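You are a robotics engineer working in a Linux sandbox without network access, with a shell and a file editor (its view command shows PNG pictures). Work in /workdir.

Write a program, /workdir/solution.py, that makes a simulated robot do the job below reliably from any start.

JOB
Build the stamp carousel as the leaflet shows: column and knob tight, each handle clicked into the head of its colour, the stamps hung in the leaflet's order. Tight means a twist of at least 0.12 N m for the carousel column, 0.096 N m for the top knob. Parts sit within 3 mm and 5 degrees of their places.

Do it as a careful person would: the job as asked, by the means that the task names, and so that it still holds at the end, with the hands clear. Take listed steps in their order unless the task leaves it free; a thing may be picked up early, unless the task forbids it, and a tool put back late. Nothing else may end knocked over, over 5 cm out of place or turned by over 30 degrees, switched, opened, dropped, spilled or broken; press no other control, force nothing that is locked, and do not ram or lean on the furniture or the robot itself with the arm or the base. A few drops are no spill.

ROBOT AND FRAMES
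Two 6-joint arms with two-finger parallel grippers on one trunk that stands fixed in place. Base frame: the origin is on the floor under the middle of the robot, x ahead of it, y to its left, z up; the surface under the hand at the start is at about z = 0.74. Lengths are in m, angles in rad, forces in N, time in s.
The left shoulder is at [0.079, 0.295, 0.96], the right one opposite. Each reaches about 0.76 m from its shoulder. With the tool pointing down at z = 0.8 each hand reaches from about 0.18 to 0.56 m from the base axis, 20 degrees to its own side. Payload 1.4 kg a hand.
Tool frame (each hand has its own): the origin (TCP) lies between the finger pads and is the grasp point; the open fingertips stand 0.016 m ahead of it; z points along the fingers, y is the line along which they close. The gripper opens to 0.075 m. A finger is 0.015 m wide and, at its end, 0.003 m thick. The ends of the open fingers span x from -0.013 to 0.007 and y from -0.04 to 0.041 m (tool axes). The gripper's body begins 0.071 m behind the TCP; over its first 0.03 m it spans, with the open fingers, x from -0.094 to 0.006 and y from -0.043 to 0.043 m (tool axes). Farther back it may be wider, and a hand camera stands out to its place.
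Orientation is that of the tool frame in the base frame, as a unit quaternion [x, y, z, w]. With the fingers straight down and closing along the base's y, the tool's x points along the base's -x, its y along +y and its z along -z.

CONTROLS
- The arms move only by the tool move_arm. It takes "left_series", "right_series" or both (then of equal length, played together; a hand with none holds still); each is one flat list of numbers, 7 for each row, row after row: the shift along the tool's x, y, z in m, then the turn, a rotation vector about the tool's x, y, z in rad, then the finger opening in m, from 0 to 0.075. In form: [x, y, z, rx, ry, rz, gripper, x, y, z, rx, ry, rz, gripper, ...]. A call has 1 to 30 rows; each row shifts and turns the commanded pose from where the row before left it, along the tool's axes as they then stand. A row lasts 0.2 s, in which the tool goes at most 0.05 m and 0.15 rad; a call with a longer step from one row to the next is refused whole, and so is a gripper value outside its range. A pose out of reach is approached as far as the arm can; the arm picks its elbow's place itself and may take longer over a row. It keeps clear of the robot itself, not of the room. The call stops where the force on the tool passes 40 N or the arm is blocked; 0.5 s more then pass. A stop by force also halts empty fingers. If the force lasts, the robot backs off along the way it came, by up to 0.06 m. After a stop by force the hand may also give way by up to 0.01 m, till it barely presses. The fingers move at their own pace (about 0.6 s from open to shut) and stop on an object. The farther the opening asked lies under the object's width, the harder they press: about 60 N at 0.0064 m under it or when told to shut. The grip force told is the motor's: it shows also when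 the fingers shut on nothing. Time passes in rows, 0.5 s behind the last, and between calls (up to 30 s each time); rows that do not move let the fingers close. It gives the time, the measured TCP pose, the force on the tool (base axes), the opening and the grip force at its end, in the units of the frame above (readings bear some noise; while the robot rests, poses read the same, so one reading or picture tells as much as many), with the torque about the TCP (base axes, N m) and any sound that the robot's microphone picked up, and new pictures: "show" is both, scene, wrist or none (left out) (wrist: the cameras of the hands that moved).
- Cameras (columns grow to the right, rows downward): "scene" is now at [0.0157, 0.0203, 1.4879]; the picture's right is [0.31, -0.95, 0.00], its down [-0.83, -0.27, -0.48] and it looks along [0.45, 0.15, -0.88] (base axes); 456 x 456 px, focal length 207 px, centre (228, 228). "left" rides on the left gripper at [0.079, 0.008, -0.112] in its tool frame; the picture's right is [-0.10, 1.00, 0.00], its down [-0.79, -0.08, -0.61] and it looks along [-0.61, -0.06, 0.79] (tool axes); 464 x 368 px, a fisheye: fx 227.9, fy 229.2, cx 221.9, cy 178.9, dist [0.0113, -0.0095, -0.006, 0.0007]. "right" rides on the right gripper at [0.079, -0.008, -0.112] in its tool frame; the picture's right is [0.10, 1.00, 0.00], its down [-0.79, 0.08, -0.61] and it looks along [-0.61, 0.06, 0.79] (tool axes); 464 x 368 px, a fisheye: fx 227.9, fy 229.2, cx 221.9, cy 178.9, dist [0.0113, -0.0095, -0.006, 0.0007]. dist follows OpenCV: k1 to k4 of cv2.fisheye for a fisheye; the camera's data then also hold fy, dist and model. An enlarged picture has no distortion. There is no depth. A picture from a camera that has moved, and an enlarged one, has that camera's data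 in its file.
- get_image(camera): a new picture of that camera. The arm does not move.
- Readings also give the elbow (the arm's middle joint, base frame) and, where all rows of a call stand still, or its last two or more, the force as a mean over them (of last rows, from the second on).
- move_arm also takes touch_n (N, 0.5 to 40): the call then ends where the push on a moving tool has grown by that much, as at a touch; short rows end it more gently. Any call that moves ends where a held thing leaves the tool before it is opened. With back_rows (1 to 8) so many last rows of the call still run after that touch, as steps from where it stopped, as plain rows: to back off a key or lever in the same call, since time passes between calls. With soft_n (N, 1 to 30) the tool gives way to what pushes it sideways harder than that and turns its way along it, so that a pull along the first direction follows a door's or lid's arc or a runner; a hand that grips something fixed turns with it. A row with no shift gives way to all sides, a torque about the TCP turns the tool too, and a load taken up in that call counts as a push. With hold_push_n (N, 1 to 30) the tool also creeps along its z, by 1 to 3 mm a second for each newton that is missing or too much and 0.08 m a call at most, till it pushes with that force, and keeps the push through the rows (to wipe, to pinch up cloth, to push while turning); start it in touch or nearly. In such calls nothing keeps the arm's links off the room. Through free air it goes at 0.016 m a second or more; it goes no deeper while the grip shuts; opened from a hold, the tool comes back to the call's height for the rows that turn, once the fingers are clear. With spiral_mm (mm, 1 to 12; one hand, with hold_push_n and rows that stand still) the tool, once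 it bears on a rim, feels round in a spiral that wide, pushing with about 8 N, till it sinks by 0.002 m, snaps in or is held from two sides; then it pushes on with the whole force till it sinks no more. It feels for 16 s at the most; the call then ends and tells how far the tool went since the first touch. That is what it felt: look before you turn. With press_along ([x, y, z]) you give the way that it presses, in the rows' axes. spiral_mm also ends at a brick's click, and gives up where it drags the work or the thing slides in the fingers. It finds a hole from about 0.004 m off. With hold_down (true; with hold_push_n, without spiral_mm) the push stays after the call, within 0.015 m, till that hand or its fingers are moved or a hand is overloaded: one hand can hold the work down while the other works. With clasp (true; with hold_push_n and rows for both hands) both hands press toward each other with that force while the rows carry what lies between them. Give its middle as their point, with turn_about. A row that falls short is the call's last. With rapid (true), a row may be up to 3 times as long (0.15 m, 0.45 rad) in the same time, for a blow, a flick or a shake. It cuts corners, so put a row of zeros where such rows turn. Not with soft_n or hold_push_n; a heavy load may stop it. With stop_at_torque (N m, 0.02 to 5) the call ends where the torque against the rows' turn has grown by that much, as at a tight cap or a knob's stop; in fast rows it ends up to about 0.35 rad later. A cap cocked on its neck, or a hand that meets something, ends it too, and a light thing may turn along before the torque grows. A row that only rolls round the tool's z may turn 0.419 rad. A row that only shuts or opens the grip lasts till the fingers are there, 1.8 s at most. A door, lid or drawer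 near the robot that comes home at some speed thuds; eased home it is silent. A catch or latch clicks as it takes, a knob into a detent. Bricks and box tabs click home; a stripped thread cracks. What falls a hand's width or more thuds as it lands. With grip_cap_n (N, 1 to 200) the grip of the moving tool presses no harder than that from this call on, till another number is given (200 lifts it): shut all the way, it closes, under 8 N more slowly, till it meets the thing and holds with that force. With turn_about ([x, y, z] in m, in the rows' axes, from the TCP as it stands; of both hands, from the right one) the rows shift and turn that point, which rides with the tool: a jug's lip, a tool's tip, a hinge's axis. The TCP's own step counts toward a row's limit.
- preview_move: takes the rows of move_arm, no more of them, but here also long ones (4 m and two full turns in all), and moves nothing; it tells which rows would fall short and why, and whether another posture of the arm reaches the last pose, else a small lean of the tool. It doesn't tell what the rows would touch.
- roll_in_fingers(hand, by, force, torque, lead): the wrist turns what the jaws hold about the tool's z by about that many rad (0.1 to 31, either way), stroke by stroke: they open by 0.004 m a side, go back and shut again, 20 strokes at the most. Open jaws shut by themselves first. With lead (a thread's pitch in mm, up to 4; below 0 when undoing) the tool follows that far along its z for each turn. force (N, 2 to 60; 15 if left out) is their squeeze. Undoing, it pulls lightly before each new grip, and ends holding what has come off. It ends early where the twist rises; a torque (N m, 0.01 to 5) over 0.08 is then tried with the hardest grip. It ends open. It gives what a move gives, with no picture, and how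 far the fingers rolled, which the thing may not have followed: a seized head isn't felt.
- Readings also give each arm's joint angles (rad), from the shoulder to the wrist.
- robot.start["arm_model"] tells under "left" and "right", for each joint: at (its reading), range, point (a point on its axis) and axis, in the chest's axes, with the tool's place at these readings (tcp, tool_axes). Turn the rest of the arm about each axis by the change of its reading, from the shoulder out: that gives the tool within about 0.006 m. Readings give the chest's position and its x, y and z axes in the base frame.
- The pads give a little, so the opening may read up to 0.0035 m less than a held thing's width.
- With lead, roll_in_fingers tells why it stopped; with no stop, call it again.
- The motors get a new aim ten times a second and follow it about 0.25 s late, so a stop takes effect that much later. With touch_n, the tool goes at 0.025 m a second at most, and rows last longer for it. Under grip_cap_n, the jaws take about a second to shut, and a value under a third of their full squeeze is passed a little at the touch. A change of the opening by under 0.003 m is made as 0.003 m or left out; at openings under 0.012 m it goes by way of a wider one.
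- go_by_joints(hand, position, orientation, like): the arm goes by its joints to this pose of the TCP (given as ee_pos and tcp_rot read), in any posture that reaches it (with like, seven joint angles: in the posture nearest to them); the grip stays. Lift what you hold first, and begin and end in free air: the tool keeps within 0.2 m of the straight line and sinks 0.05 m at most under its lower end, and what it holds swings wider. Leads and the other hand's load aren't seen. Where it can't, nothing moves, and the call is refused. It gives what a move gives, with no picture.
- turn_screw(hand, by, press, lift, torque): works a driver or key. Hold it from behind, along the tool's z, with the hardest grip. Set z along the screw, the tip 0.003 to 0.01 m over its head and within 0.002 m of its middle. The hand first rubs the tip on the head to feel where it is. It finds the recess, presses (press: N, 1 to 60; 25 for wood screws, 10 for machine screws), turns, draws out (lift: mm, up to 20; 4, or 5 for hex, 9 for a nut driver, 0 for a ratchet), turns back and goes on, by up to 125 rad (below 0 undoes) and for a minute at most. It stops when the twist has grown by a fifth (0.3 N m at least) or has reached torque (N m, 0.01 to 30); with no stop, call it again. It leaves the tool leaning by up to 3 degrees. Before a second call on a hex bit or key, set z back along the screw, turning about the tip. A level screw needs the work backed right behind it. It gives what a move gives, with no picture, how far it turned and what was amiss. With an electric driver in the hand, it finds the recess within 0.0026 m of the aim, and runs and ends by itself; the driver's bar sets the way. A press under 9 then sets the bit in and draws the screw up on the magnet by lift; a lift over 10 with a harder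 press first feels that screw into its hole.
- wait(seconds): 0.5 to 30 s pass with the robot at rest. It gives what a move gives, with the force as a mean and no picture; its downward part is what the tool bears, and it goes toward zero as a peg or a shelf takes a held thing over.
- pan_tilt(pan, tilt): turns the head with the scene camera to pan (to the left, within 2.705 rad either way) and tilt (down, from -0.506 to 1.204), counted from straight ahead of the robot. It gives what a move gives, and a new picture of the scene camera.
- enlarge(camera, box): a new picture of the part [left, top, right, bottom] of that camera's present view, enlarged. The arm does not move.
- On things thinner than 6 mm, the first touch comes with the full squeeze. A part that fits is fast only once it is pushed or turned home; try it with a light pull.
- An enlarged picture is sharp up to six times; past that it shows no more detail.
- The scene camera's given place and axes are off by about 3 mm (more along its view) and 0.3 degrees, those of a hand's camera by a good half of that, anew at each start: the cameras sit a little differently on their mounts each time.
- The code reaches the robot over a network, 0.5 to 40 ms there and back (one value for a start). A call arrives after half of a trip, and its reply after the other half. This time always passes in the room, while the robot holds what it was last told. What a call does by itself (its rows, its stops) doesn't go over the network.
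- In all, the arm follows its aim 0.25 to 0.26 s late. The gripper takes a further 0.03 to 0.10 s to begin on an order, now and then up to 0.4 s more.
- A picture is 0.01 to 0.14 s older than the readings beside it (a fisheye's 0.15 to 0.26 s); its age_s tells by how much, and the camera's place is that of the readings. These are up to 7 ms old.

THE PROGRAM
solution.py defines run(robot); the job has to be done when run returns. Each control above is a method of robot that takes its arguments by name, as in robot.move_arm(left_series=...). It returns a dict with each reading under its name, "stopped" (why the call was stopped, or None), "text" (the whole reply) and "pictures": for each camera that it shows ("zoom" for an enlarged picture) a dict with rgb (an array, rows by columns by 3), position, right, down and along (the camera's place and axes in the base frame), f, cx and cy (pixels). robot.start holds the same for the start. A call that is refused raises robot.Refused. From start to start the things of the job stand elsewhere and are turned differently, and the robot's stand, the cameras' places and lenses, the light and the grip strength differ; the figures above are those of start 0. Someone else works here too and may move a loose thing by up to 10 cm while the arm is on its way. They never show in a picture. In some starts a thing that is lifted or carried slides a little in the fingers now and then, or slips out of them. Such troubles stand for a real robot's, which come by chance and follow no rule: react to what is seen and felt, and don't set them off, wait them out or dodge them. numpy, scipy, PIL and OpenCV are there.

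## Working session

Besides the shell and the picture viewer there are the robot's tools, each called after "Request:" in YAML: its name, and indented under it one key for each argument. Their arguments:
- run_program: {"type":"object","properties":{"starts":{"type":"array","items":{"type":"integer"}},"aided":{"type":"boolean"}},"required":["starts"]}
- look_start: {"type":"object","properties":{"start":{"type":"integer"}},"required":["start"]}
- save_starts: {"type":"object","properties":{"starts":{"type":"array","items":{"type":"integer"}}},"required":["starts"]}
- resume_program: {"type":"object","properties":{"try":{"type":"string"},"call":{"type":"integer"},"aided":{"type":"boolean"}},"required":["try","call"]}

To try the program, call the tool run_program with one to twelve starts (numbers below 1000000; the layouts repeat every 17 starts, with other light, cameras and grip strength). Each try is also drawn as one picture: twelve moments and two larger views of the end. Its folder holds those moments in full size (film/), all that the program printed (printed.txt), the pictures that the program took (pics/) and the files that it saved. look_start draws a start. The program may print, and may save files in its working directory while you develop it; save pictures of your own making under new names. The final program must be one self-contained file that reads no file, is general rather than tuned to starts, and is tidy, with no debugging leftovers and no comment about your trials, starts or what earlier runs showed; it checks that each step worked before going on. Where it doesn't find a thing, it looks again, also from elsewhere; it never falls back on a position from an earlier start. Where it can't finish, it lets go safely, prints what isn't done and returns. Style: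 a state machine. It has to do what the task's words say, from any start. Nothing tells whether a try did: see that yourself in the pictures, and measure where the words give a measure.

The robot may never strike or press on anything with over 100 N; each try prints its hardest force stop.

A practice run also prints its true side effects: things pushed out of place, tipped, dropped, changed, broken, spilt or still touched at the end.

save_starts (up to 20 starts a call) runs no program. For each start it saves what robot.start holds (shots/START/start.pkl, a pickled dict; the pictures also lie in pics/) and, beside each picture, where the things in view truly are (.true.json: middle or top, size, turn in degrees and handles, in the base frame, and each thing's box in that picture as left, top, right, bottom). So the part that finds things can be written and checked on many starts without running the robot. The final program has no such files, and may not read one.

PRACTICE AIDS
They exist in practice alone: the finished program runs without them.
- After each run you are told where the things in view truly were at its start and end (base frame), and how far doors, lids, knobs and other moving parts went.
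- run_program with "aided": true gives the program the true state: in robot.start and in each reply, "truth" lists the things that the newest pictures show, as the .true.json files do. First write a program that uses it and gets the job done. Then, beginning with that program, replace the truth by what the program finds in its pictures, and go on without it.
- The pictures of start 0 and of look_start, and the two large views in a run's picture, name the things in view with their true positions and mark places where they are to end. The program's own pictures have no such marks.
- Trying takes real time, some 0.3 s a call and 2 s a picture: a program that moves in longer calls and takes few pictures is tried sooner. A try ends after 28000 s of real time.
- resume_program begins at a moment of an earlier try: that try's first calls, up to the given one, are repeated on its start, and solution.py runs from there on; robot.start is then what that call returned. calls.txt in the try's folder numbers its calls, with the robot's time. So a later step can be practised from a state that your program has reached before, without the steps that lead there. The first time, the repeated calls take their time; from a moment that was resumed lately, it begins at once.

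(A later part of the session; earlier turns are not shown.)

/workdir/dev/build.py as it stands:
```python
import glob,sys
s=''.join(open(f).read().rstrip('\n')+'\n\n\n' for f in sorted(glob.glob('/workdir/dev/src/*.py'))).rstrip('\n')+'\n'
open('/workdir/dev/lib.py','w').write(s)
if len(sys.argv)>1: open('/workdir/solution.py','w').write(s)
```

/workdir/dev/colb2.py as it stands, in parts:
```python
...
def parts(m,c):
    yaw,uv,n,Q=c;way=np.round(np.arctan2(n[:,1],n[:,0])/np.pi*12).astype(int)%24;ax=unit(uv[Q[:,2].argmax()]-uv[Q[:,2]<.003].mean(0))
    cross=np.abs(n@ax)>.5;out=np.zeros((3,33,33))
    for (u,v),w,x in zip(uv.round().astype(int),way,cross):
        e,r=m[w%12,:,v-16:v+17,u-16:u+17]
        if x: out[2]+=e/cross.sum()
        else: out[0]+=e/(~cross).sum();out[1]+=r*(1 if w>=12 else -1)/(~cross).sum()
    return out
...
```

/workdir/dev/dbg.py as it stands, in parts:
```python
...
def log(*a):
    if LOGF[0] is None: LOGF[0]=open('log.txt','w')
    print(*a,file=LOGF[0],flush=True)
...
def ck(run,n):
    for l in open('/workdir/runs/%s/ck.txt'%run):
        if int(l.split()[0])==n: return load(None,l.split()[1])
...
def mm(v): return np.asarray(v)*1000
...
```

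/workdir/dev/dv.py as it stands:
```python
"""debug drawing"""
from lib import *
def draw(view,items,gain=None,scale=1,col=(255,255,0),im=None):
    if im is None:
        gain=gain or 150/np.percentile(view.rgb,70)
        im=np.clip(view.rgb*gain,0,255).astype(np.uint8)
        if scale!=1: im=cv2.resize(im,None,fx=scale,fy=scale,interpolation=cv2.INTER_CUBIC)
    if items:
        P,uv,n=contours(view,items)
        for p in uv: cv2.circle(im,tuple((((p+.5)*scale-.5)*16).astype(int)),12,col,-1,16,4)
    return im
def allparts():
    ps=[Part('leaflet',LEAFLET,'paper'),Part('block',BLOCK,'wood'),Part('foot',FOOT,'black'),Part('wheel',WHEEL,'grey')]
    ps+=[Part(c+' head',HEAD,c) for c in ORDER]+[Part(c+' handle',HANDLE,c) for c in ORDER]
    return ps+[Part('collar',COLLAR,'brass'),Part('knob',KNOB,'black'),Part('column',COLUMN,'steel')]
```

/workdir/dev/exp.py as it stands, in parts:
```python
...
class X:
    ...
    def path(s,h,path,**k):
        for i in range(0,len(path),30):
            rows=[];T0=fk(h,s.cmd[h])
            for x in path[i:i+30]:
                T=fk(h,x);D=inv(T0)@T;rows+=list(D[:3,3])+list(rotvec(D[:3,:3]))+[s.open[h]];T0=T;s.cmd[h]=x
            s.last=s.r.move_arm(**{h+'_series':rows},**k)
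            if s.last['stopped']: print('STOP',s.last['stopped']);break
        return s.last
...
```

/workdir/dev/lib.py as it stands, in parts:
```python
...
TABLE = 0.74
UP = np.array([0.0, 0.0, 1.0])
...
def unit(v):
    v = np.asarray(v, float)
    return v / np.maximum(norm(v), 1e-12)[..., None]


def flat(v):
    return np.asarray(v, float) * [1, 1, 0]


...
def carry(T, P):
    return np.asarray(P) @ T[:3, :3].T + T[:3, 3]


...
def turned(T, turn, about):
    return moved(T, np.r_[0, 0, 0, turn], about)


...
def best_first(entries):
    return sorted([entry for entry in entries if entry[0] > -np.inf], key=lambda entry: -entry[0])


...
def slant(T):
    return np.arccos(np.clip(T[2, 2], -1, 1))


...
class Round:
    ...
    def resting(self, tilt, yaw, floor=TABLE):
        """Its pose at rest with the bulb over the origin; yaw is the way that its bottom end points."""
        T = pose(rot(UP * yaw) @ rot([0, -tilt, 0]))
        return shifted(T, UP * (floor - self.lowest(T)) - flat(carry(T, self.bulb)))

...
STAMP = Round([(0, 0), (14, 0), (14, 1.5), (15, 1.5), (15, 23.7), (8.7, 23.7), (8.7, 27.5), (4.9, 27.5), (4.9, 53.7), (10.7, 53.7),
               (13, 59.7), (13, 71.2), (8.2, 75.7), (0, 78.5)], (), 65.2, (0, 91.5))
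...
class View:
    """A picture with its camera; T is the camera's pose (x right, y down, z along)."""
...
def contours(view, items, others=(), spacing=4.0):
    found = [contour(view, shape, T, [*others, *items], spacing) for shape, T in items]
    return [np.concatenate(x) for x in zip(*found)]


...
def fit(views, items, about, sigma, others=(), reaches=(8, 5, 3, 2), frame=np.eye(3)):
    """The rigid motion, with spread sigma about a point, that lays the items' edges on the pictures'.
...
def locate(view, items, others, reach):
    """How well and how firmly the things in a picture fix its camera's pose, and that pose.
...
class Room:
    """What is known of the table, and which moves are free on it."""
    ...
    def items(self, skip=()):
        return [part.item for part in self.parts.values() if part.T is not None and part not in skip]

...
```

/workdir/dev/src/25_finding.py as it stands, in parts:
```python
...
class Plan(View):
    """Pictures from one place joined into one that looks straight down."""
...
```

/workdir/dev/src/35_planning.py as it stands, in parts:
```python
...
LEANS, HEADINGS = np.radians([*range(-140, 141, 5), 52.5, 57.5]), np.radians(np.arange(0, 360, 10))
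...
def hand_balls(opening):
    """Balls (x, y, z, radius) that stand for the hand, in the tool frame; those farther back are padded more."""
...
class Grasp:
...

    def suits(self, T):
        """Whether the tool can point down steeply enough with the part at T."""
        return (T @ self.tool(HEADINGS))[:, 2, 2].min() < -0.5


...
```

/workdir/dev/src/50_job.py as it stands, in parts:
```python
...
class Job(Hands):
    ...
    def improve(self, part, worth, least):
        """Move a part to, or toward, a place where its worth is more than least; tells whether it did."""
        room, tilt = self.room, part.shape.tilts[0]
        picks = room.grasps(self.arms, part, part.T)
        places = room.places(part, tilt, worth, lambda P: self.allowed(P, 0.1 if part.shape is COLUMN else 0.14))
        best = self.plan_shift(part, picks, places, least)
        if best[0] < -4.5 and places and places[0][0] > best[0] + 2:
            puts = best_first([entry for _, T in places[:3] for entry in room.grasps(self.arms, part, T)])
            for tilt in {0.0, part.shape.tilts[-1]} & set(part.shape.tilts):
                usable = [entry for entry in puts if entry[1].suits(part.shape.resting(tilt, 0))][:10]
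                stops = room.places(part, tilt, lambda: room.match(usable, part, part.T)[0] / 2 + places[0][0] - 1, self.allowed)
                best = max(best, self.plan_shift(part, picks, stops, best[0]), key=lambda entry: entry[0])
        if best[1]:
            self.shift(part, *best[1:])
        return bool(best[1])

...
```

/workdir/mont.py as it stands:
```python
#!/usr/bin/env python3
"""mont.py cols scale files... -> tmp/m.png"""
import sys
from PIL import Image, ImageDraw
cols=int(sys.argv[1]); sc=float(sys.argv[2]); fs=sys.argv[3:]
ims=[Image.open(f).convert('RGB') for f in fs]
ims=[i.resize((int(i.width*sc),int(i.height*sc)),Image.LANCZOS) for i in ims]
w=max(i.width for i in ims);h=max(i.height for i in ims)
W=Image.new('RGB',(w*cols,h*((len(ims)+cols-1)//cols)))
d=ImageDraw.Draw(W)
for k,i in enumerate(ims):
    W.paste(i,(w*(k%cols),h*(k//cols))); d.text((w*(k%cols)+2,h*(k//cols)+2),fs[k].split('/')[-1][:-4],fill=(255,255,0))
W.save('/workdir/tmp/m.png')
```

```bash
cd /workdir/runs/046_start0; python3 - <<'E'
import json,numpy as np
L=[json.loads(l) for l in open('truth.jsonl')]
print(L[-1][1][0]); 
for n,T in L:
    w=[t for t in T if 'wheel' in t['name']]
    if w: print(n,{k:v for k,v in w[0].items() if k not in('name','box','size')})
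for t in L[-1][1]: print({k:v for k,v in t.items() if k not in ('box',)})
E
ls v | tr '\n' ' '
```

```text
{'name': 'carousel foot', 'centre': [0.348, 0.326, 0.757], 'size': [0.112, 0.112, 0.034], 'yaw': -172.0, 'tilt': 0, 'foot_top_z': [0.74, 0.774]}
27 {'centre': [0.442, 0.45, 0.752], 'yaw': -17.0, 'tilt': 0, 'foot_top_z': [0.74, 0.764]}
50 {'centre': [0.442, 0.45, 0.752], 'yaw': -17.0, 'tilt': 0, 'foot_top_z': [0.74, 0.764]}
73 {'centre': [0.442, 0.45, 0.752], 'yaw': -17.0, 'tilt': 0, 'foot_top_z': [0.74, 0.764]}
182 {'centre': [0.442, 0.45, 0.752], 'yaw': -17.0, 'tilt': 0, 'foot_top_z': [0.74, 0.764]}
208 {'centre': [0.348, 0.327, 0.869], 'yaw': -29.0, 'tilt': 0, 'foot_top_z': [0.857, 0.881]}
238 {'centre': [0.348, 0.327, 0.869], 'yaw': -29.0, 'tilt': 0, 'foot_top_z': [0.857, 0.881]}
262 {'centre': [0.348, 0.327, 0.869], 'yaw': -29.0, 'tilt': 0, 'foot_top_z': [0.857, 0.881]}
400 {'centre': [0.348, 0.327, 0.869], 'yaw': -29.0, 'tilt': 0, 'foot_top_z': [0.857, 0.881]}
438 {'centre': [0.348, 0.327, 0.869], 'yaw': -29.0, 'tilt': 0, 'foot_top_z': [0.857, 0.881]}
462 {'centre': [0.348, 0.327, 0.869], 'yaw': -29.0, 'tilt': 0, 'foot_top_z': [0.857, 0.881]}
492 {'centre': [0.348, 0.327, 0.87], 'yaw': -29.0, 'tilt': 3, 'foot_top_z': [0.853, 0.887]}
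514 {'centre': [0.348, 0.327, 0.87], 'yaw': -29.0, 'tilt': 3, 'foot_top_z': [0.853, 0.887]}
558 {'centre': [0.348, 0.327, 0.87], 'yaw': -29.0, 'tilt': 3, 'foot_top_z': [0.853, 0.887]}
590 {'centre': [0.348, 0.326, 0.87], 'yaw': -28.0, 'tilt': 3, 'foot_top_z': [0.853, 0.886]}
614 {'centre': [0.348, 0.326, 0.87], 'yaw': -28.0, 'tilt': 3, 'foot_top_z': [0.853, 0.886]}
652 {'centre': [0.348, 0.326, 0.87], 'yaw': -28.0, 'tilt': 3, 'foot_top_z': [0.853, 0.886]}
680 {'centre': [0.348, 0.326, 0.87], 'yaw': -28.0, 'tilt': 3, 'foot_top_z': [0.852, 0.888]}
703 {'centre': [0.348, 0.326, 0.87], 'yaw': -28.0, 'tilt': 3, 'foot_top_z': [0.852, 0.888]}
737 {'centre': [0.348, 0.326, 0.87], 'yaw': -28.0, 'tilt': 3, 'foot_top_z': [0.852, 0.888]}
758 {'centre': [0.348, 0.326, 0.87], 'yaw': -28.0, 'tilt': 3, 'foot_top_z': [0.852, 0.888]}
786 {'centre': [0.348, 0.326, 0.87], 'yaw': -27.0, 'tilt': 3, 'foot_top_z': [0.852, 0.887]}
811 {'centre': [0.348, 0.326, 0.87], 'yaw': -27.0, 'tilt': 3, 'foot_top_z': [0.852, 0.887]}
831 {'centre': [0.348, 0.326, 0.87], 'yaw': -27.0, 'tilt': 3, 'foot_top_z': [0.852, 0.887]}
862 {'centre': [0.348, 0.326, 0.87], 'yaw': -27.0, 'tilt': 3, 'foot_top_z': [0.852, 0.887]}
886 {'centre': [0.348, 0.326, 0.87], 'yaw': -27.0, 'tilt': 3, 'foot_top_z': [0.852, 0.887]}
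919 {'centre': [0.349, 0.326, 0.869], 'yaw': -26.0, 'tilt': 0, 'foot_top_z': [0.857, 0.881]}
{'name': 'carousel foot', 'centre': [0.348, 0.326, 0.757], 'size': [0.112, 0.112, 0.034], 'yaw': -172.0, 'tilt': 0, 'foot_top_z': [0.74, 0.774]}
{'name': 'stamp wheel', 'centre': [0.349, 0.326, 0.869], 'size': [0.159, 0.16, 0.024], 'yaw': -26.0, 'tilt': 0, 'foot_top_z': [0.857, 0.881]}
{'name': 'brass collar', 'centre': [0.349, 0.326, 0.887], 'size': [0.024, 0.024, 0.011], 'yaw': 37.0, 'tilt': 0, 'foot_top_z': [0.881, 0.892]}
{'name': 'stamp head', 'centre': [0.398, 0.359, 0.819], 'size': [0.03, 0.03, 0.024], 'yaw': -18.0, 'tilt': 0, 'foot_top_z': [0.807, 0.831]}
{'name': 'stamp head', 'centre': [0.345, 0.385, 0.819], 'size': [0.03, 0.03, 0.024], 'yaw': 70.0, 'tilt': 0, 'foot_top_z': [0.807, 0.831]}
{'name': 'stamp head', 'centre': [0.297, 0.352, 0.819], 'size': [0.03, 0.03, 0.024], 'yaw': -70.0, 'tilt': 0, 'foot_top_z': [0.807, 0.831]}
{'name': 'stamp head', 'centre': [0.301, 0.292, 0.819], 'size': [0.03, 0.03, 0.024], 'yaw': -21.0, 'tilt': 0, 'foot_top_z': [0.807, 0.831]}
{'name': 'stamp head', 'centre': [0.354, 0.268, 0.819], 'size': [0.03, 0.03, 0.024], 'yaw': -101.0, 'tilt': 0, 'foot_top_z': [0.807, 0.831]}
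{'name': 'stamp head', 'centre': [0.336, -0.175, 0.752], 'size': [0.03, 0.03, 0.024], 'yaw': 66.0, 'tilt': 0, 'foot_top_z': [0.74, 0.764]}
{'name': 'carousel column', 'centre': [0.348, 0.326, 0.833], 'size': [0.03, 0.03, 0.142], 'yaw': -92.0, 'tilt': 0, 'foot_top_z': [0.762, 0.904]}
{'name': 'top knob', 'centre': [0.348, 0.326, 0.907], 'size': [0.03, 0.03, 0.028], 'yaw': 152.0, 'tilt': 0, 'foot_top_z': [0.893, 0.921]}
{'name': 'stamp handle', 'centre': [0.398, 0.359, 0.853], 'size': [0.027, 0.027, 0.064], 'yaw': 140.0, 'tilt': 0, 'foot_top_z': [0.821, 0.885]}
{'name': 'stamp handle', 'centre': [0.345, 0.385, 0.853], 'size': [0.027, 0.027, 0.064], 'yaw': -11.0, 'tilt': 0, 'foot_top_z': [0.821, 0.885]}
{'name': 'stamp handle', 'centre': [0.297, 0.352, 0.853], 'size': [0.027, 0.027, 0.064], 'yaw': 77.0, 'tilt': 0, 'foot_top_z': [0.821, 0.885]}
{'name': 'stamp handle', 'centre': [0.301, 0.292, 0.853], 'size': [0.027, 0.027, 0.064], 'yaw': -104.0, 'tilt': 0, 'foot_top_z': [0.821, 0.885]}
{'name': 'stamp handle', 'centre': [0.354, 0.268, 0.853], 'size': [0.027, 0.027, 0.064], 'yaw': -100.0, 'tilt': 0, 'foot_top_z': [0.821, 0.885]}
0014_0.jpg 0028_0.jpg 0040_0.jpg 0050_0.jpg 0051_0.jpg 0058_0.jpg 0062_0.jpg 0073_0.jpg 0074_0.jpg 0080_0.jpg 0182_0.jpg 0183_0.jpg 0191_0.jpg 0198_0.jpg 0208_0.jpg 0209_0.jpg 0219_0.jpg 0228_0.jpg 0238_0.jpg 0239_0.jpg 0248_0.jpg 0252_0.jpg 0262_0.jpg 0263_0.jpg 0271_0.jpg 0400_0.jpg 0401_0.jpg 0412_0.jpg 0412_1.jpg 0438_0.jpg 0439_0.jpg 0462_0.jpg 0463_0.jpg 0472_0.jpg 0473_0.jpg 0481_0.jpg 0482_0.jpg 0492_0.jpg 0493_0.jpg 0499_0.jpg 0503_0.jpg 0514_0.jpg 0515_0.jpg 0526_0.jpg 0526_1.jpg 0558_0.jpg 0559_0.jpg 0569_0.jpg 0570_0.jpg 0579_0.jpg 0580_0.jpg 0590_0.jpg 0591_0.jpg 0600_0.jpg 0604_0.jpg 0614_0.jpg 0615_0.jpg 0626_0.jpg 0626_1.jpg 0652_0.jpg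 0653_0.jpg 0660_0.jpg 0661_0.jpg 0669_0.jpg 0670_0.jpg 0680_0.jpg 0681_0.jpg 0689_0.jpg 0693_0.jpg 0703_0.jpg 0705_0.jpg 0715_0.jpg 0715_1.jpg 0737_0.jpg 0738_0.jpg 0758_0.jpg 0759_0.jpg 0767_0.jpg 0768_0.jpg 0775_0.jpg 0776_0.jpg 0786_0.jpg 0787_0.jpg 0797_0.jpg 0801_0.jpg 0811_0.jpg 0812_0.jpg 0817_0.jpg 0821_0.jpg 0831_0.jpg 0832_0.jpg 0842_0.jpg 0842_1.jpg 0862_0.jpg 0863_0.jpg 0886_0.jpg 0887_0.jpg 0898_0.jpg 0899_0.jpg 0908_0.jpg 0909_0.jpg 0919_0.jpg 0920_0.jpg 0927_0.jpg 0927_1.jpg 
```

```bash
cd /workdir/runs/046_start0; ls pics | wc -l; ls pics | sed -n '1,12p;400,440p' | tr '\n' ' '; du -sh . pics; cat pics/$(ls pics | grep zoom.json | head -1); cat ck.txt | sed -n '20,26p'; df -h /workdir | tail -1; cat /workdir/dev/ds.py | head -30
```

```text
714
000_left.json 000_left.png 000_right.json 000_right.png 000_scene.json 000_scene.png 006_scene.json 006_scene.png 007_zoom.json 007_zoom.png 008_zoom.json 008_zoom.png 655_zoom.png 656_zoom.json 656_zoom.png 657_zoom.json 657_zoom.png 658_zoom.json 658_zoom.png 659_zoom.json 659_zoom.png 660_zoom.json 660_zoom.png 661_zoom.json 661_zoom.png 662_zoom.json 662_zoom.png 663_right.json 663_right.png 672_right.json 672_right.png 673_right.json 673_right.png 674_zoom.json 674_zoom.png 690_right.json 690_right.png 693_scene.json 693_scene.png 694_zoom.json 694_zoom.png 695_zoom.json 695_zoom.png 696_zoom.json 696_zoom.png 697_zoom.json 697_zoom.png 698_zoom.json 698_zoom.png 699_zoom.json 699_zoom.png 700_zoom.json 700_zoom.png 104M	.
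{"position": [0.0258, 0.0108, 1.4963], "right": [0.149, -0.9888, 0.0], "down": [-0.8048, -0.1213, -0.581], "along": [0.5745, 0.0866, -0.8139], "f": 990.8, "cx": -235.2, "cy": -94.6, "age_s": 0.088}427 /workdir/ck/90e517420917.pkl LOOK
438 /workdir/ck/2036ddb15076.pkl CHOOSE
449 /workdir/ck/3471d56f906e.pkl RECOVER
452 /workdir/ck/1ec197177caa.pkl LOOK
462 /workdir/ck/2036ddb15076.pkl CHOOSE
482 /workdir/ck/2036ddb15076.pkl LOOK
492 /workdir/ck/2036ddb15076.pkl CHOOSE
/dev/vda        252G  2.6G   79G   4% /
import pickle,glob
def load(s):
    f=[g for g in glob.glob('/workdir/runs/01[012]_start%d/log.pkl'%s)][0]
    return pickle.load(open(f,'rb'))
```

```bash
cd /workdir/runs/046_start0/v; python3 /workdir/mont.py 3 0.62 0472_0.jpg 0473_0.jpg 0481_0.jpg 0569_0.jpg 0570_0.jpg 0776_0.jpg 0767_0.jpg 0908_0.jpg 0909_0.jpg
```

```text
(no output)
```

View /workdir/tmp/m.png

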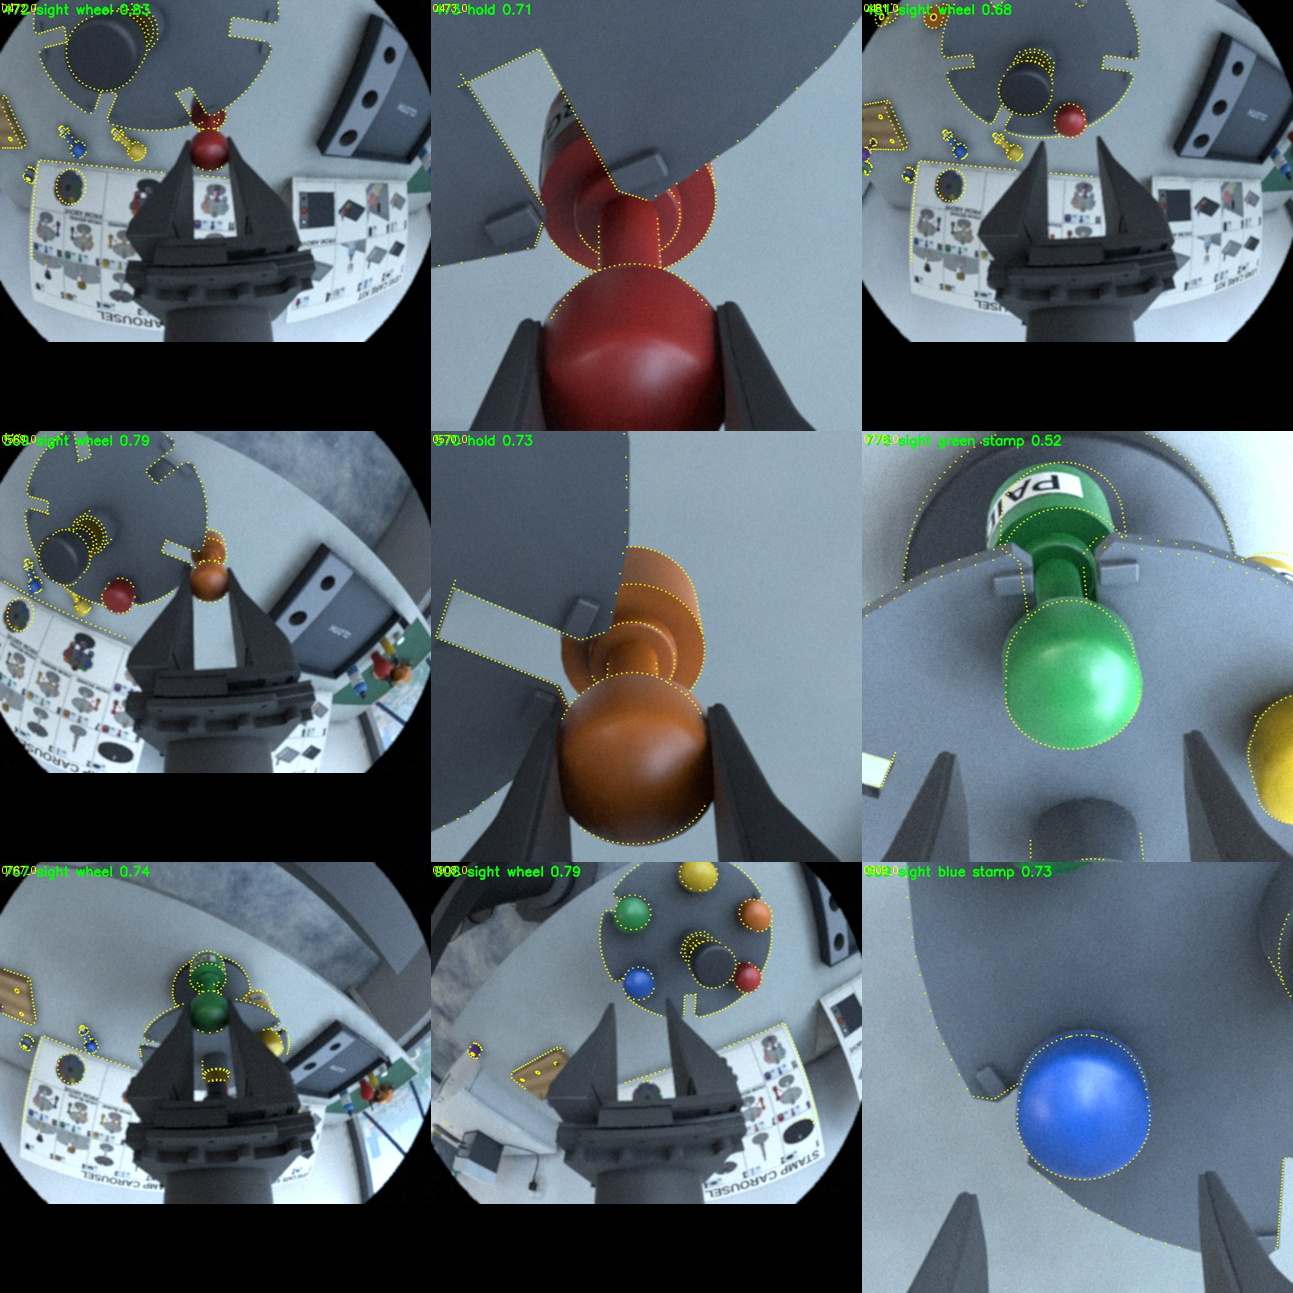

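```bash
cd /workdir/dev; cat > t7.py <<'E'
from dbg import *
import glob,json
from PIL import Image
run='046_start0';D='/workdir/runs/%s/pics/'%run
def pic(f):
    j=json.load(open(f[:-4]+'.json'));j['rgb']=np.array(Image.open(f).convert('RGB'));return j
files=sorted([f for f in glob.glob(D+'*.png')],key=lambda f:int(os.path.basename(f).split('_')[0]))
scenes=[i for i,f in enumerate(files) if 'scene' in f][1:]
looks=[int(l.split()[1][1:-1]) for l in open('/workdir/runs/%s/log.txt'%run) if l.startswith('==') and ' LOOK ' in l]
print(len(scenes),len(looks))
for n in (427,503,548,604,642,693,748,801,852):
    J=ck(run,n);i=scenes[looks.index(n)]
    views=[View(pic(f)) for f in files[i:i+9]];plan=Plan(views);room=J.room
    w=room['wheel'];rotor=[w]+[p for p in room.parts.values() if p.shape is STAMP and p.built];hub=carry(w.T,.012*UP)
    load=sum(flat(p.place-w.place) for p in rotor)
    for t0 in (0,.05):
        M=turned(np.eye(4),np.cross(UP,unit(load))*t0,hub)
        for V in ([plan],views[1:]):
            f,s,H=fit(V,[(p.shape,M@p.T) for p in rotor],hub,[.001,.001,.001,.05,.05,.05],room.items(rotor),(6,4,2,2));T=f@M@w.T
            print(n,len(rotor)-1,t0,'%.2f'%s,'tilt %.0f dir %.0f pred %.0f'%(mm(slant(T)),np.degrees(np.arctan2(T[1,2],T[0,2])),np.degrees(np.arctan2(load[1],load[0]))),mm(carry(f@M,hub)-hub))
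E
python3 t7.py
```

```text
26 26
427 0 0 0.86 tilt 4 dir 20 pred 0 [ 0.1  0.2 -0.2]
427 0 0 0.91 tilt 5 dir 17 pred 0 [ 0.3  0.4 -0.6]
427 0 0.05 0.86 tilt 4 dir 20 pred 0 [ 0.1  0.2 -0.2]
427 0 0.05 0.91 tilt 5 dir 17 pred 0 [ 0.3  0.4 -0.6]
503 1 0 0.88 tilt 47 dir 29 pred 31 [-0.   0.1 -0.2]
503 1 0 0.93 tilt 49 dir 29 pred 31 [ 0.1  0.3 -0.5]
503 1 0.05 0.88 tilt 48 dir 29 pred 31 [-0.   0.1 -0.2]
503 1 0.05 0.93 tilt 49 dir 29 pred 31 [ 0.1  0.3 -0.5]
548 1 0 0.87 tilt 48 dir 29 pred 31 [ 0.1  0.2 -0.1]
548 1 0 0.93 tilt 49 dir 29 pred 31 [ 0.3  0.4 -0.4]
548 1 0.05 0.87 tilt 48 dir 29 pred 31 [ 0.1  0.2 -0.1]
548 1 0.05 0.93 tilt 49 dir 29 pred 31 [ 0.2  0.4 -0.4]
604 2 0 0.87 tilt 56 dir 58 pred 62 [ 0.3  0.3 -0. ]
604 2 0 0.91 tilt 57 dir 58 pred 62 [ 0.4  0.5 -0.3]
604 2 0.05 0.87 tilt 57 dir 59 pred 62 [0.2 0.3 0. ]
604 2 0.05 0.92 tilt 57 dir 58 pred 62 [ 0.4  0.5 -0.3]
642 2 0 0.87 tilt 56 dir 59 pred 62 [0.3 0.3 0. ]
642 2 0 0.90 tilt 57 dir 58 pred 62 [ 0.5  0.5 -0.3]
642 2 0.05 0.87 tilt 57 dir 59 pred 62 [0.3 0.3 0.1]
642 2 0.05 0.91 tilt 58 dir 59 pred 62 [ 0.5  0.5 -0.3]
693 3 0 0.87 tilt 52 dir 96 pred 93 [-0.   0.3 -0.1]
693 3 0 0.90 tilt 53 dir 96 pred 93 [ 0.2  0.6 -0.5]
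693 3 0.05 0.87 tilt 53 dir 96 pred 93 [-0.   0.3 -0.1]
693 3 0.05 0.91 tilt 53 dir 96 pred 93 [ 0.1  0.6 -0.5]
748 3 0 0.86 tilt 52 dir 95 pred 93 [ 0.   0.3 -0.1]
748 3 0 0.90 tilt 53 dir 96 pred 93 [ 0.2  0.5 -0.5]
748 3 0.05 0.86 tilt 54 dir 96 pred 93 [ 0.   0.3 -0.1]
748 3 0.05 0.91 tilt 54 dir 96 pred 93 [ 0.2  0.5 -0.5]
801 4 0 0.79 tilt 47 dir 120 pred 124 [ 0.1  0.2 -0.2]
801 4 0 0.85 tilt 49 dir 121 pred 124 [ 0.2  0.5 -0.6]
801 4 0.05 0.80 tilt 50 dir 121 pred 124 [ 0.   0.2 -0.2]
801 4 0.05 0.86 tilt 49 dir 121 pred 124 [ 0.2  0.5 -0.6]
852 4 0 0.79 tilt 48 dir 120 pred 124 [ 0.1  0.2 -0.2]
852 4 0 0.85 tilt 49 dir 121 pred 124 [ 0.2  0.4 -0.6]
852 4 0.05 0.79 tilt 50 dir 121 pred 124 [ 0.1  0.2 -0.2]
852 4 0.05 0.85 tilt 49 dir 121 pred 124 [ 0.2  0.4 -0.5]
```

```bash
cd /workdir/dev; (python3 fake.py 2 8 >/dev/null &  python3 fake.py 10 12 >/dev/null; wait); python3 - <<'E'
import pickle,cv2,numpy as np
rows=[]
for k in (2,8,10,12):
    F=pickle.load(open('/workdir/tmp/fr_%d.pkl'%k,'rb'));rows.append(np.hstack([F[0],F[-1]]))
cv2.imwrite('/workdir/tmp/m.png',np.vstack(rows)[...,::-1])
E
```

```text
(no output)
```

View /workdir/tmp/m.png

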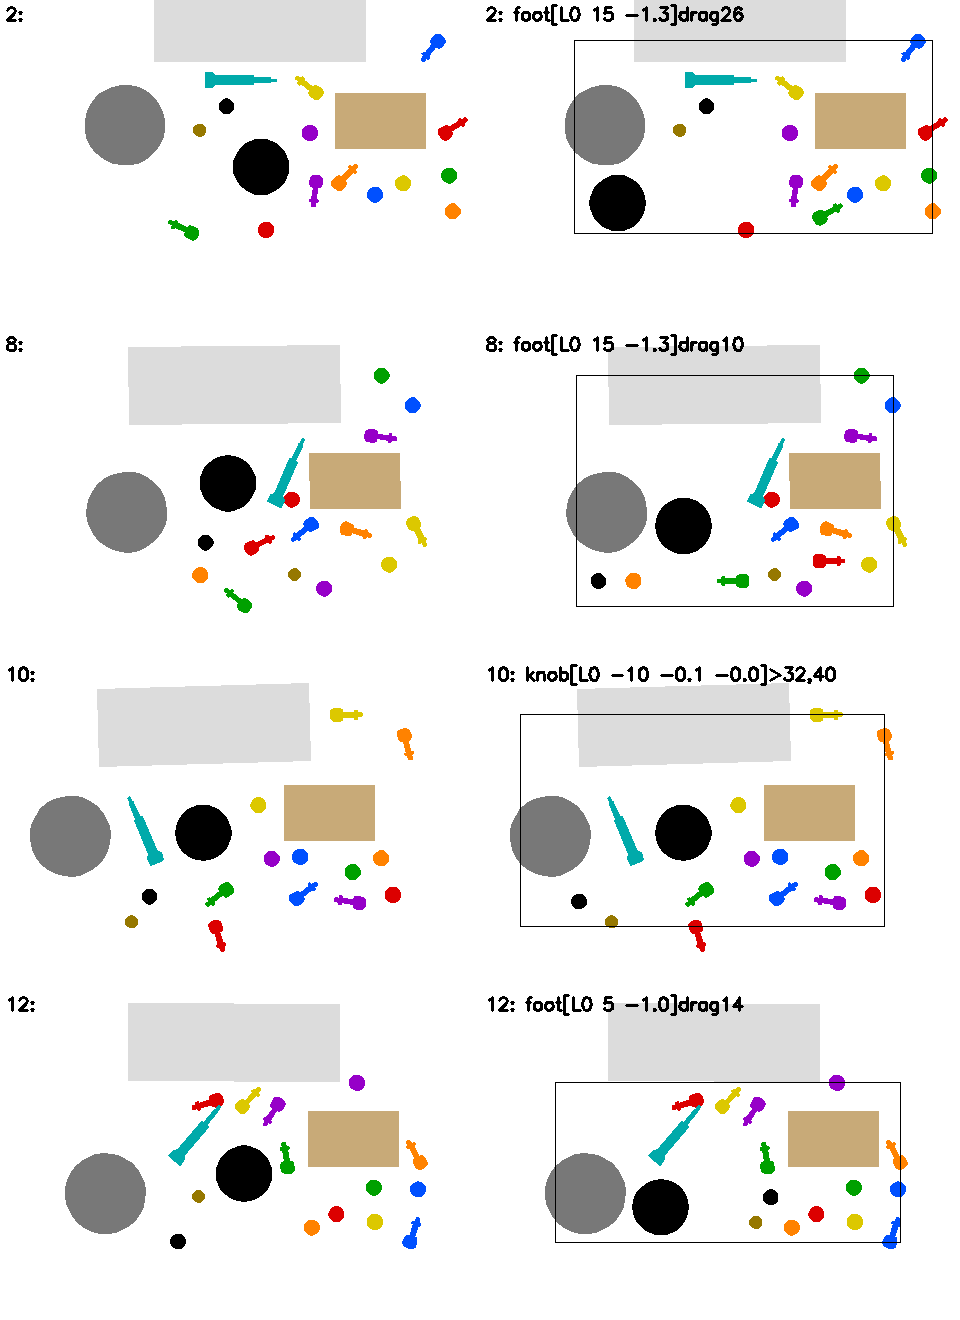

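```bash
cd /workdir/dev; python3 - <<'E'
def sub(f,a,b,n=1):
    s=open('src/'+f).read();assert s.count(a)>=1,(f,a);open('src/'+f,'w').write(s.replace(a,b) if n==0 else s.replace(a,b,n))
sub('35_planning.py','''    def suits(self, T):
        """Whether the tool can point down steeply enough with the part at T."""
        return (T @ self.tool(HEADINGS))[:, 2, 2].min() < -0.5
''','''    def ease(self, T):
        """How good the grasp can be with the part resting at T on a bare table."""
        tool, balls = T @ self.tool(HEADINGS), hand_balls(self.opening)
        gap = (tool[:, 2, :3] @ balls[:, :3].T + tool[:, 2, 3:] - balls[:, 3]).min(1) - TABLE
        return np.max(-2 * np.exp(-gap / 0.002) - 2 * (1 + tool[:, 2, 2]) - 3 * tool[:, 2, 1] ** 2)
''')
sub('50_job.py','''usable = [entry for entry in puts if entry[1].suits(part.shape.resting(tilt, 0))][:10]
''','''rest = part.shape.resting(tilt, 0)
                usable = best_first(sorted(puts, key=lambda entry: -entry[0] - entry[1].ease(rest))[:12])
''')
E
python3 build.py; (python3 fake.py 2 8 >/tmp/a.txt &  python3 fake.py 10 12 >/tmp/b.txt; wait); cat /tmp/a.txt /tmp/b.txt | cut -c1-420
```

```text
The stamp carousel is built.
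## 2 100s site [0.39 0.32 0.  ] n 27 worst -1.8 
   gh[L0 -75 -0.2 -0.3]>39,-12 foot[L0 15 -1.3]drag26 column[L2 -95 -1.8 -0.4]>46,23 column[L1 -55 -0.8 -0.5]>39,14 column[L0 0 -0.3 -0.2]IN wheel[L1 10 -0.4 -0.2]IN collar[L0 10 -0.9 -0.1]IN knob[L0 35 -0.2 -0.2]>42,15 knob[L0 0 -0.1 -0.4]IN rh[R0 60 -0.7 -0.3]IN rS[L0 20 -0.1 -0.2]HANG oH[R0 20 -0.3 -0.4]>42,9 oh[R1 60 -0.8 -0.5]IN oS[L0 10 -0.1 -0.2]HANG yH[R0 30 -0.3 -0.4]>41,14 yh[R0 -40 -0.4 -0.3]>42,7 yh[L0 50
The stamp carousel is built.
## 8 111s site [0.41 0.19 0.  ] n 26 worst -1.3 
   oH[L0 -5 -0.2 -0.2]>30,29 rh[L0 -80 -0.1 -0.3]>34,-13 gh[R1 -85 -0.6 -0.3]>30,13 knob[L0 0 -0.1 -0.1]>30,36 foot[L0 15 -1.3]drag10 column[L1 120 -0.6 -0.6]>28,-13 column[R1 60 -0.9 -0.5]>30,21 column[L0 0 -0.2 -0.2]IN wheel[L0 0 -0.4 -0.2]IN collar[L0 0 -0.5 -0.2]IN knob[L0 0 -0.2 -0.3]IN rh[R0 58 -0.3 -0.3]IN rS[L0 20 -0.2 -0.2]HANG oh[R0 60 -1.0 -0.4]IN oS[L0 20 -0.3 -0.2]HANG yh[R0 85 -0.1 -0.1]>35,-12 yh[L0 60
The stamp carousel is built.
## 10 77s site [0.43 0.28 0.  ] n 23 worst -2.3 
   knob[L0 -10 -0.1 -0.0]>32,40 column[L1 95 -0.4 -0.6]>26,-1 foot[L0 10 -0.9]drag9 column[L1 -50 -0.8 -0.5]>32,8 column[L0 0 -0.2 -0.2]IN wheel[L0 10 -0.5 -0.1]IN collar[L0 0 -0.6 -0.3]IN knob[L0 0 -0.1 -0.4]IN rh[L1 75 -0.6 -0.3]>32,34 rh[L0 50 -0.3 -0.2]IN rS[L0 20 -0.4 -0.2]HANG oh[R0 125 -0.3 -0.3]>33,8 oh[L0 58 -0.5 -0.3]IN oS[L0 30 -0.3 -0.3]HANG yh[R3 -90 -2.3 -0.6]>34,-14 yh[R0 50 -0.3 -0.2]IN yS[L0 10 -0.3 
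The stamp carousel is built.
## 12 117s site [0.37 0.24 0.  ] n 30 worst -1.0 
   collar[L0 0 -0.5 -0.5]>34,5 knob[L0 -10 -0.1 -0.2]>39,2 foot[L0 5 -1.0]drag14 column[L1 100 -0.4 -0.5]>41,6 column[L1 60 -0.8 -0.6]>40,11 column[L0 0 -0.3 -0.1]IN wheel[L0 0 -0.4 -0.2]IN collar[L0 0 -0.5 -0.2]IN knob[L0 0 -0.2 -0.3]IN rh[L0 105 -0.5 -0.4]>44,14 rh[L0 50 -0.4 -0.2]IN rS[L0 10 -0.2 -0.2]HANG oh[R0 -80 -0.1 -0.2]>40,1 oh[R0 50 -0.4 -0.3]IN oS[L0 10 -0.1 -0.2]HANG yh[L0 -65 -0.5 -0.3]>53,14 yh[L0 50 -
```

```bash
cd /workdir; ls tmp | grep -i leaf; ls start0/pics; ls runs/010_start1/pics | head -40 | tr '\n' ' '
```

```text
000_left.json
000_left.png
000_right.json
000_right.png
000_scene.json
000_scene.png
000_left.json 000_left.png 000_right.json 000_right.png 000_scene.json 000_scene.png 004_scene.json 004_scene.png 005_zoom.json 005_zoom.png 006_zoom.json 006_zoom.png 007_zoom.json 007_zoom.png 008_zoom.json 008_zoom.png 009_zoom.json 009_zoom.png 010_zoom.json 010_zoom.png 011_zoom.json 011_zoom.png 012_zoom.json 012_zoom.png 013_zoom.json 013_zoom.png 015_left.json 015_left.png 018_left.json 018_left.png 021_left.json 021_left.png 023_left.json 023_left.png 026_left.json 026_left.png 028_left.json 028_left.png 031_left.json 031_left.png 
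```

```bash
cd /workdir; ls tmp | head -60 | tr '\n' ' '; ls runs/002_start0/pics runs/003_start1/pics | tr '\n' ' '; python3 - <<'E'
import pickle
L=pickle.load(open('/workdir/runs/010_start1/log.pkl','rb'))
print([(i,l.get('tag')) for i,l in enumerate(L)])
E
```

```text
a.txt b.txt cal_0.pkl cal_1.pkl cal_10.pkl cal_11.pkl cal_12.pkl cal_13.pkl cal_14.pkl cal_15.pkl cal_16.pkl cal_2.pkl cal_3.pkl cal_4.pkl cal_5.pkl cal_6.pkl cal_7.pkl cal_8.pkl cal_9.pkl colb.pkl det.txt fr_0.pkl fr_1.pkl fr_10.pkl fr_12.pkl fr_2.pkl fr_8.pkl init.pkl lay0.png lay1.png loc1.pkl m.png m1.png m2.png map1.pkl map_0.pkl map_1.pkl map_10.pkl map_11.pkl map_12.pkl map_13.pkl map_14.pkl map_15.pkl map_16.pkl map_2.pkl map_3.pkl map_4.pkl map_5.pkl map_6.pkl map_7.pkl map_8.pkl map_9.pkl runs/002_start0/pics: 000_left.json 000_left.png 000_right.json 000_right.png 000_scene.json 000_scene.png 001_zoom.json 001_zoom.png 002_zoom.json 002_zoom.png 003_zoom.json 003_zoom.png  runs/003_start1/pics: 000_left.json 000_left.png 000_right.json 000_right.png 000_scene.json 000_scene.png 001_zoom.json 001_zoom.png 002_zoom.json 002_zoom.png 003_zoom.json 003_zoom.png 004_zoom.json 004_zoom.png 005_zoom.json 005_zoom.png 006_zoom.json 006_zoom.png 007_zoom.json 007_zoom.png 008_zoom.json 008_zoom.png 009_zoom.json 009_zoom.png 010_zoom.json 010_zoom.png [(0, 'wide'), (1, 'map'), (2, 'map'), (3, 'map'), (4, 'map'), (5, 'map'), (6, 'map'), (7, 'map'), (8, 'map'), (9, 'leaflet'), (10, 'cal'), (11, 'cal'), (12, 'cal'), (13, 'cal'), (14, 'cal'), (15, 'cal'), (16, 'cal'), (17, 'cal'), (18, 'cal'), (19, 'cal'), (20, 'cal'), (21, 'cal'), (22, 'cal'), (23, 'cal'), (24, 'cal'), (25, 'cal')]
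```

```bash
cd /workdir; python3 - <<'E'
import pickle,cv2,numpy as np
L=pickle.load(open('/workdir/runs/010_start1/log.pkl','rb'))
l=L[9];p=l.get('pic') or l
im=(p['rgb'] if 'rgb' in p else [v for v in l.values() if isinstance(v,dict) and 'rgb' in v][0]['rgb']).astype(np.float32)
im=np.clip(im*235/np.percentile(im,95),0,255).astype(np.uint8)
cv2.imwrite('tmp/m.png',cv2.resize(im,None,fx=2.2,fy=2.2,interpolation=cv2.INTER_CUBIC)[...,::-1])
E
```

```text
(no output)
```

View /workdir/tmp/m.png

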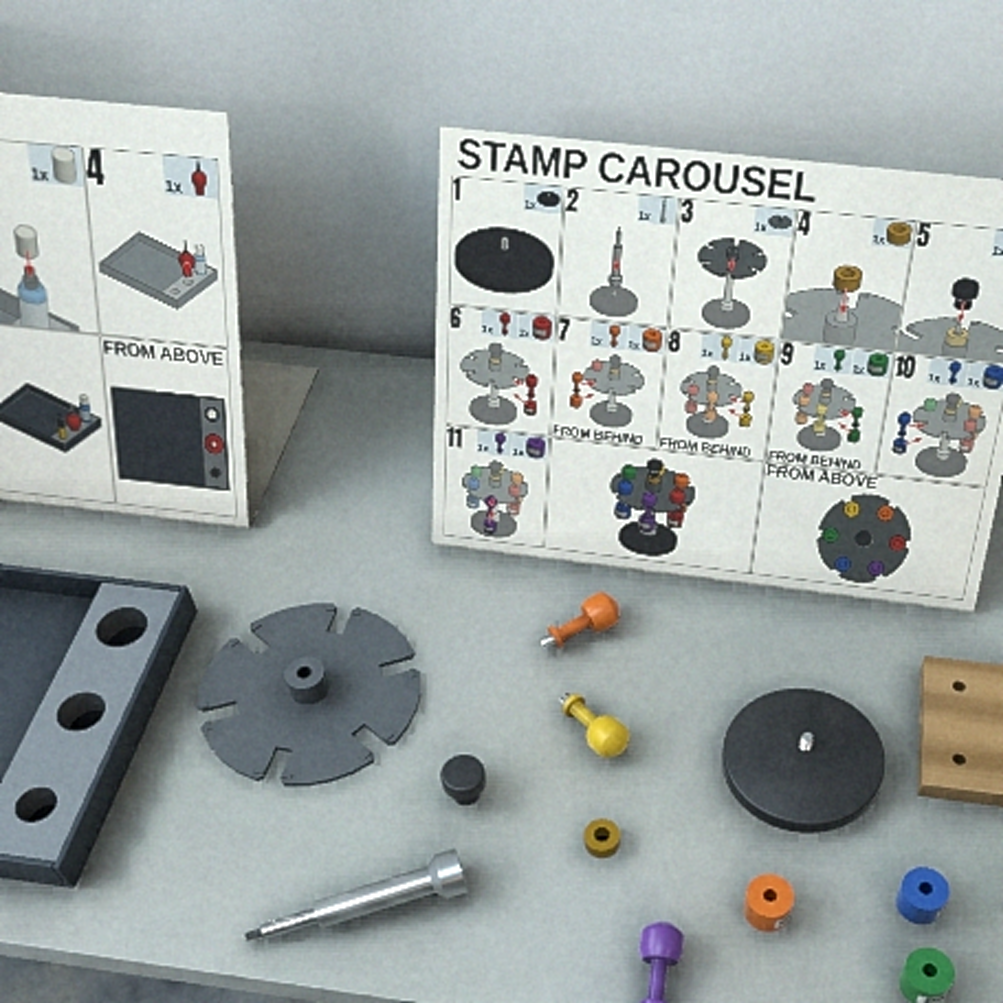

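```bash
cd /workdir/dev; grep -n -B1 -A16 "def look" src_old1/40_hands.py | head -40; cat > ed.py <<'E'
def sub(f,a,b):
    s=open('/workdir/dev/src/'+f).read();assert s.count(a)==1,(f,s.count(a),a);open('/workdir/dev/src/'+f,'w').write(s.replace(a,b))
def between(f,a,b,new):
    s=open('/workdir/dev/src/'+f).read();assert s.count(a)==1,(f,s.count(a),a);i=s.index(a);j=s.index(b,i+1) if b else len(s)
    open('/workdir/dev/src/'+f,'w').write(s[:i]+new+s[j:])
E
cat > t8.py <<'E'
from dbg import *
import ds
L=ds.load(0);M=pickle.load(open('/workdir/tmp/map_0.pkl','rb'));room=Room()
for n,T in M: room[n].T=T
l=[l for l in L if l.get('tag')=='cal'][0];v=View(l)
anch=room.items([room['leaflet'],room['column']])
v.T=locate(v,anch,room.items(),40)[2]
for oth in (room.items(),[room['leaflet'].item,room['column'].item]):
    print(len(contours(v,[(s,np.eye(4)@T) for s,T in anch],oth)[0]));t=time.time();print(locate(v,anch,oth,0)[0],time.time()-t)
E
python3 t8.py
```

```text
54-
55:    def look(self, reach=12, doubted=None):
56-        """Take a picture with the hand, and correct the arm by the things that it shows, but for a doubted one."""
57-        arm, others = self.arm, self.others()
58-        picture = arm.reply['pictures'].get(arm.side) or self.robot.get_image(camera=arm.side)['pictures'][arm.side]
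59-        view = View(picture, arm.camera)
60-        view.mask_hand(arm.T, arm.opening)
61-        anchors = self.room.items([self.room['leaflet'], self.room['column'], self.held, *(self.room.group(doubted) if doubted else ())])
62-        support, info = locate(view, anchors, others, reach)
63-        if support > 0.5:
64-            arm.cal.learn(arm.q, arm.aim - arm.q, view.T, info)
65-            arm.cal.base = view.T @ inv(arm.camera) @ arm.cal.base
66-        view.T = arm.camera
67-        return view
68-
69-    def close_up(self, view, P):
70-        zoom = self.enlarged(view, self.arm.side, P, 5)
71-        zoom.mask_hand(self.arm.T, self.arm.opening)
420
0.7764705882352941 0.30330443382263184
720
0.7677329624478443 0.21710944175720215
```

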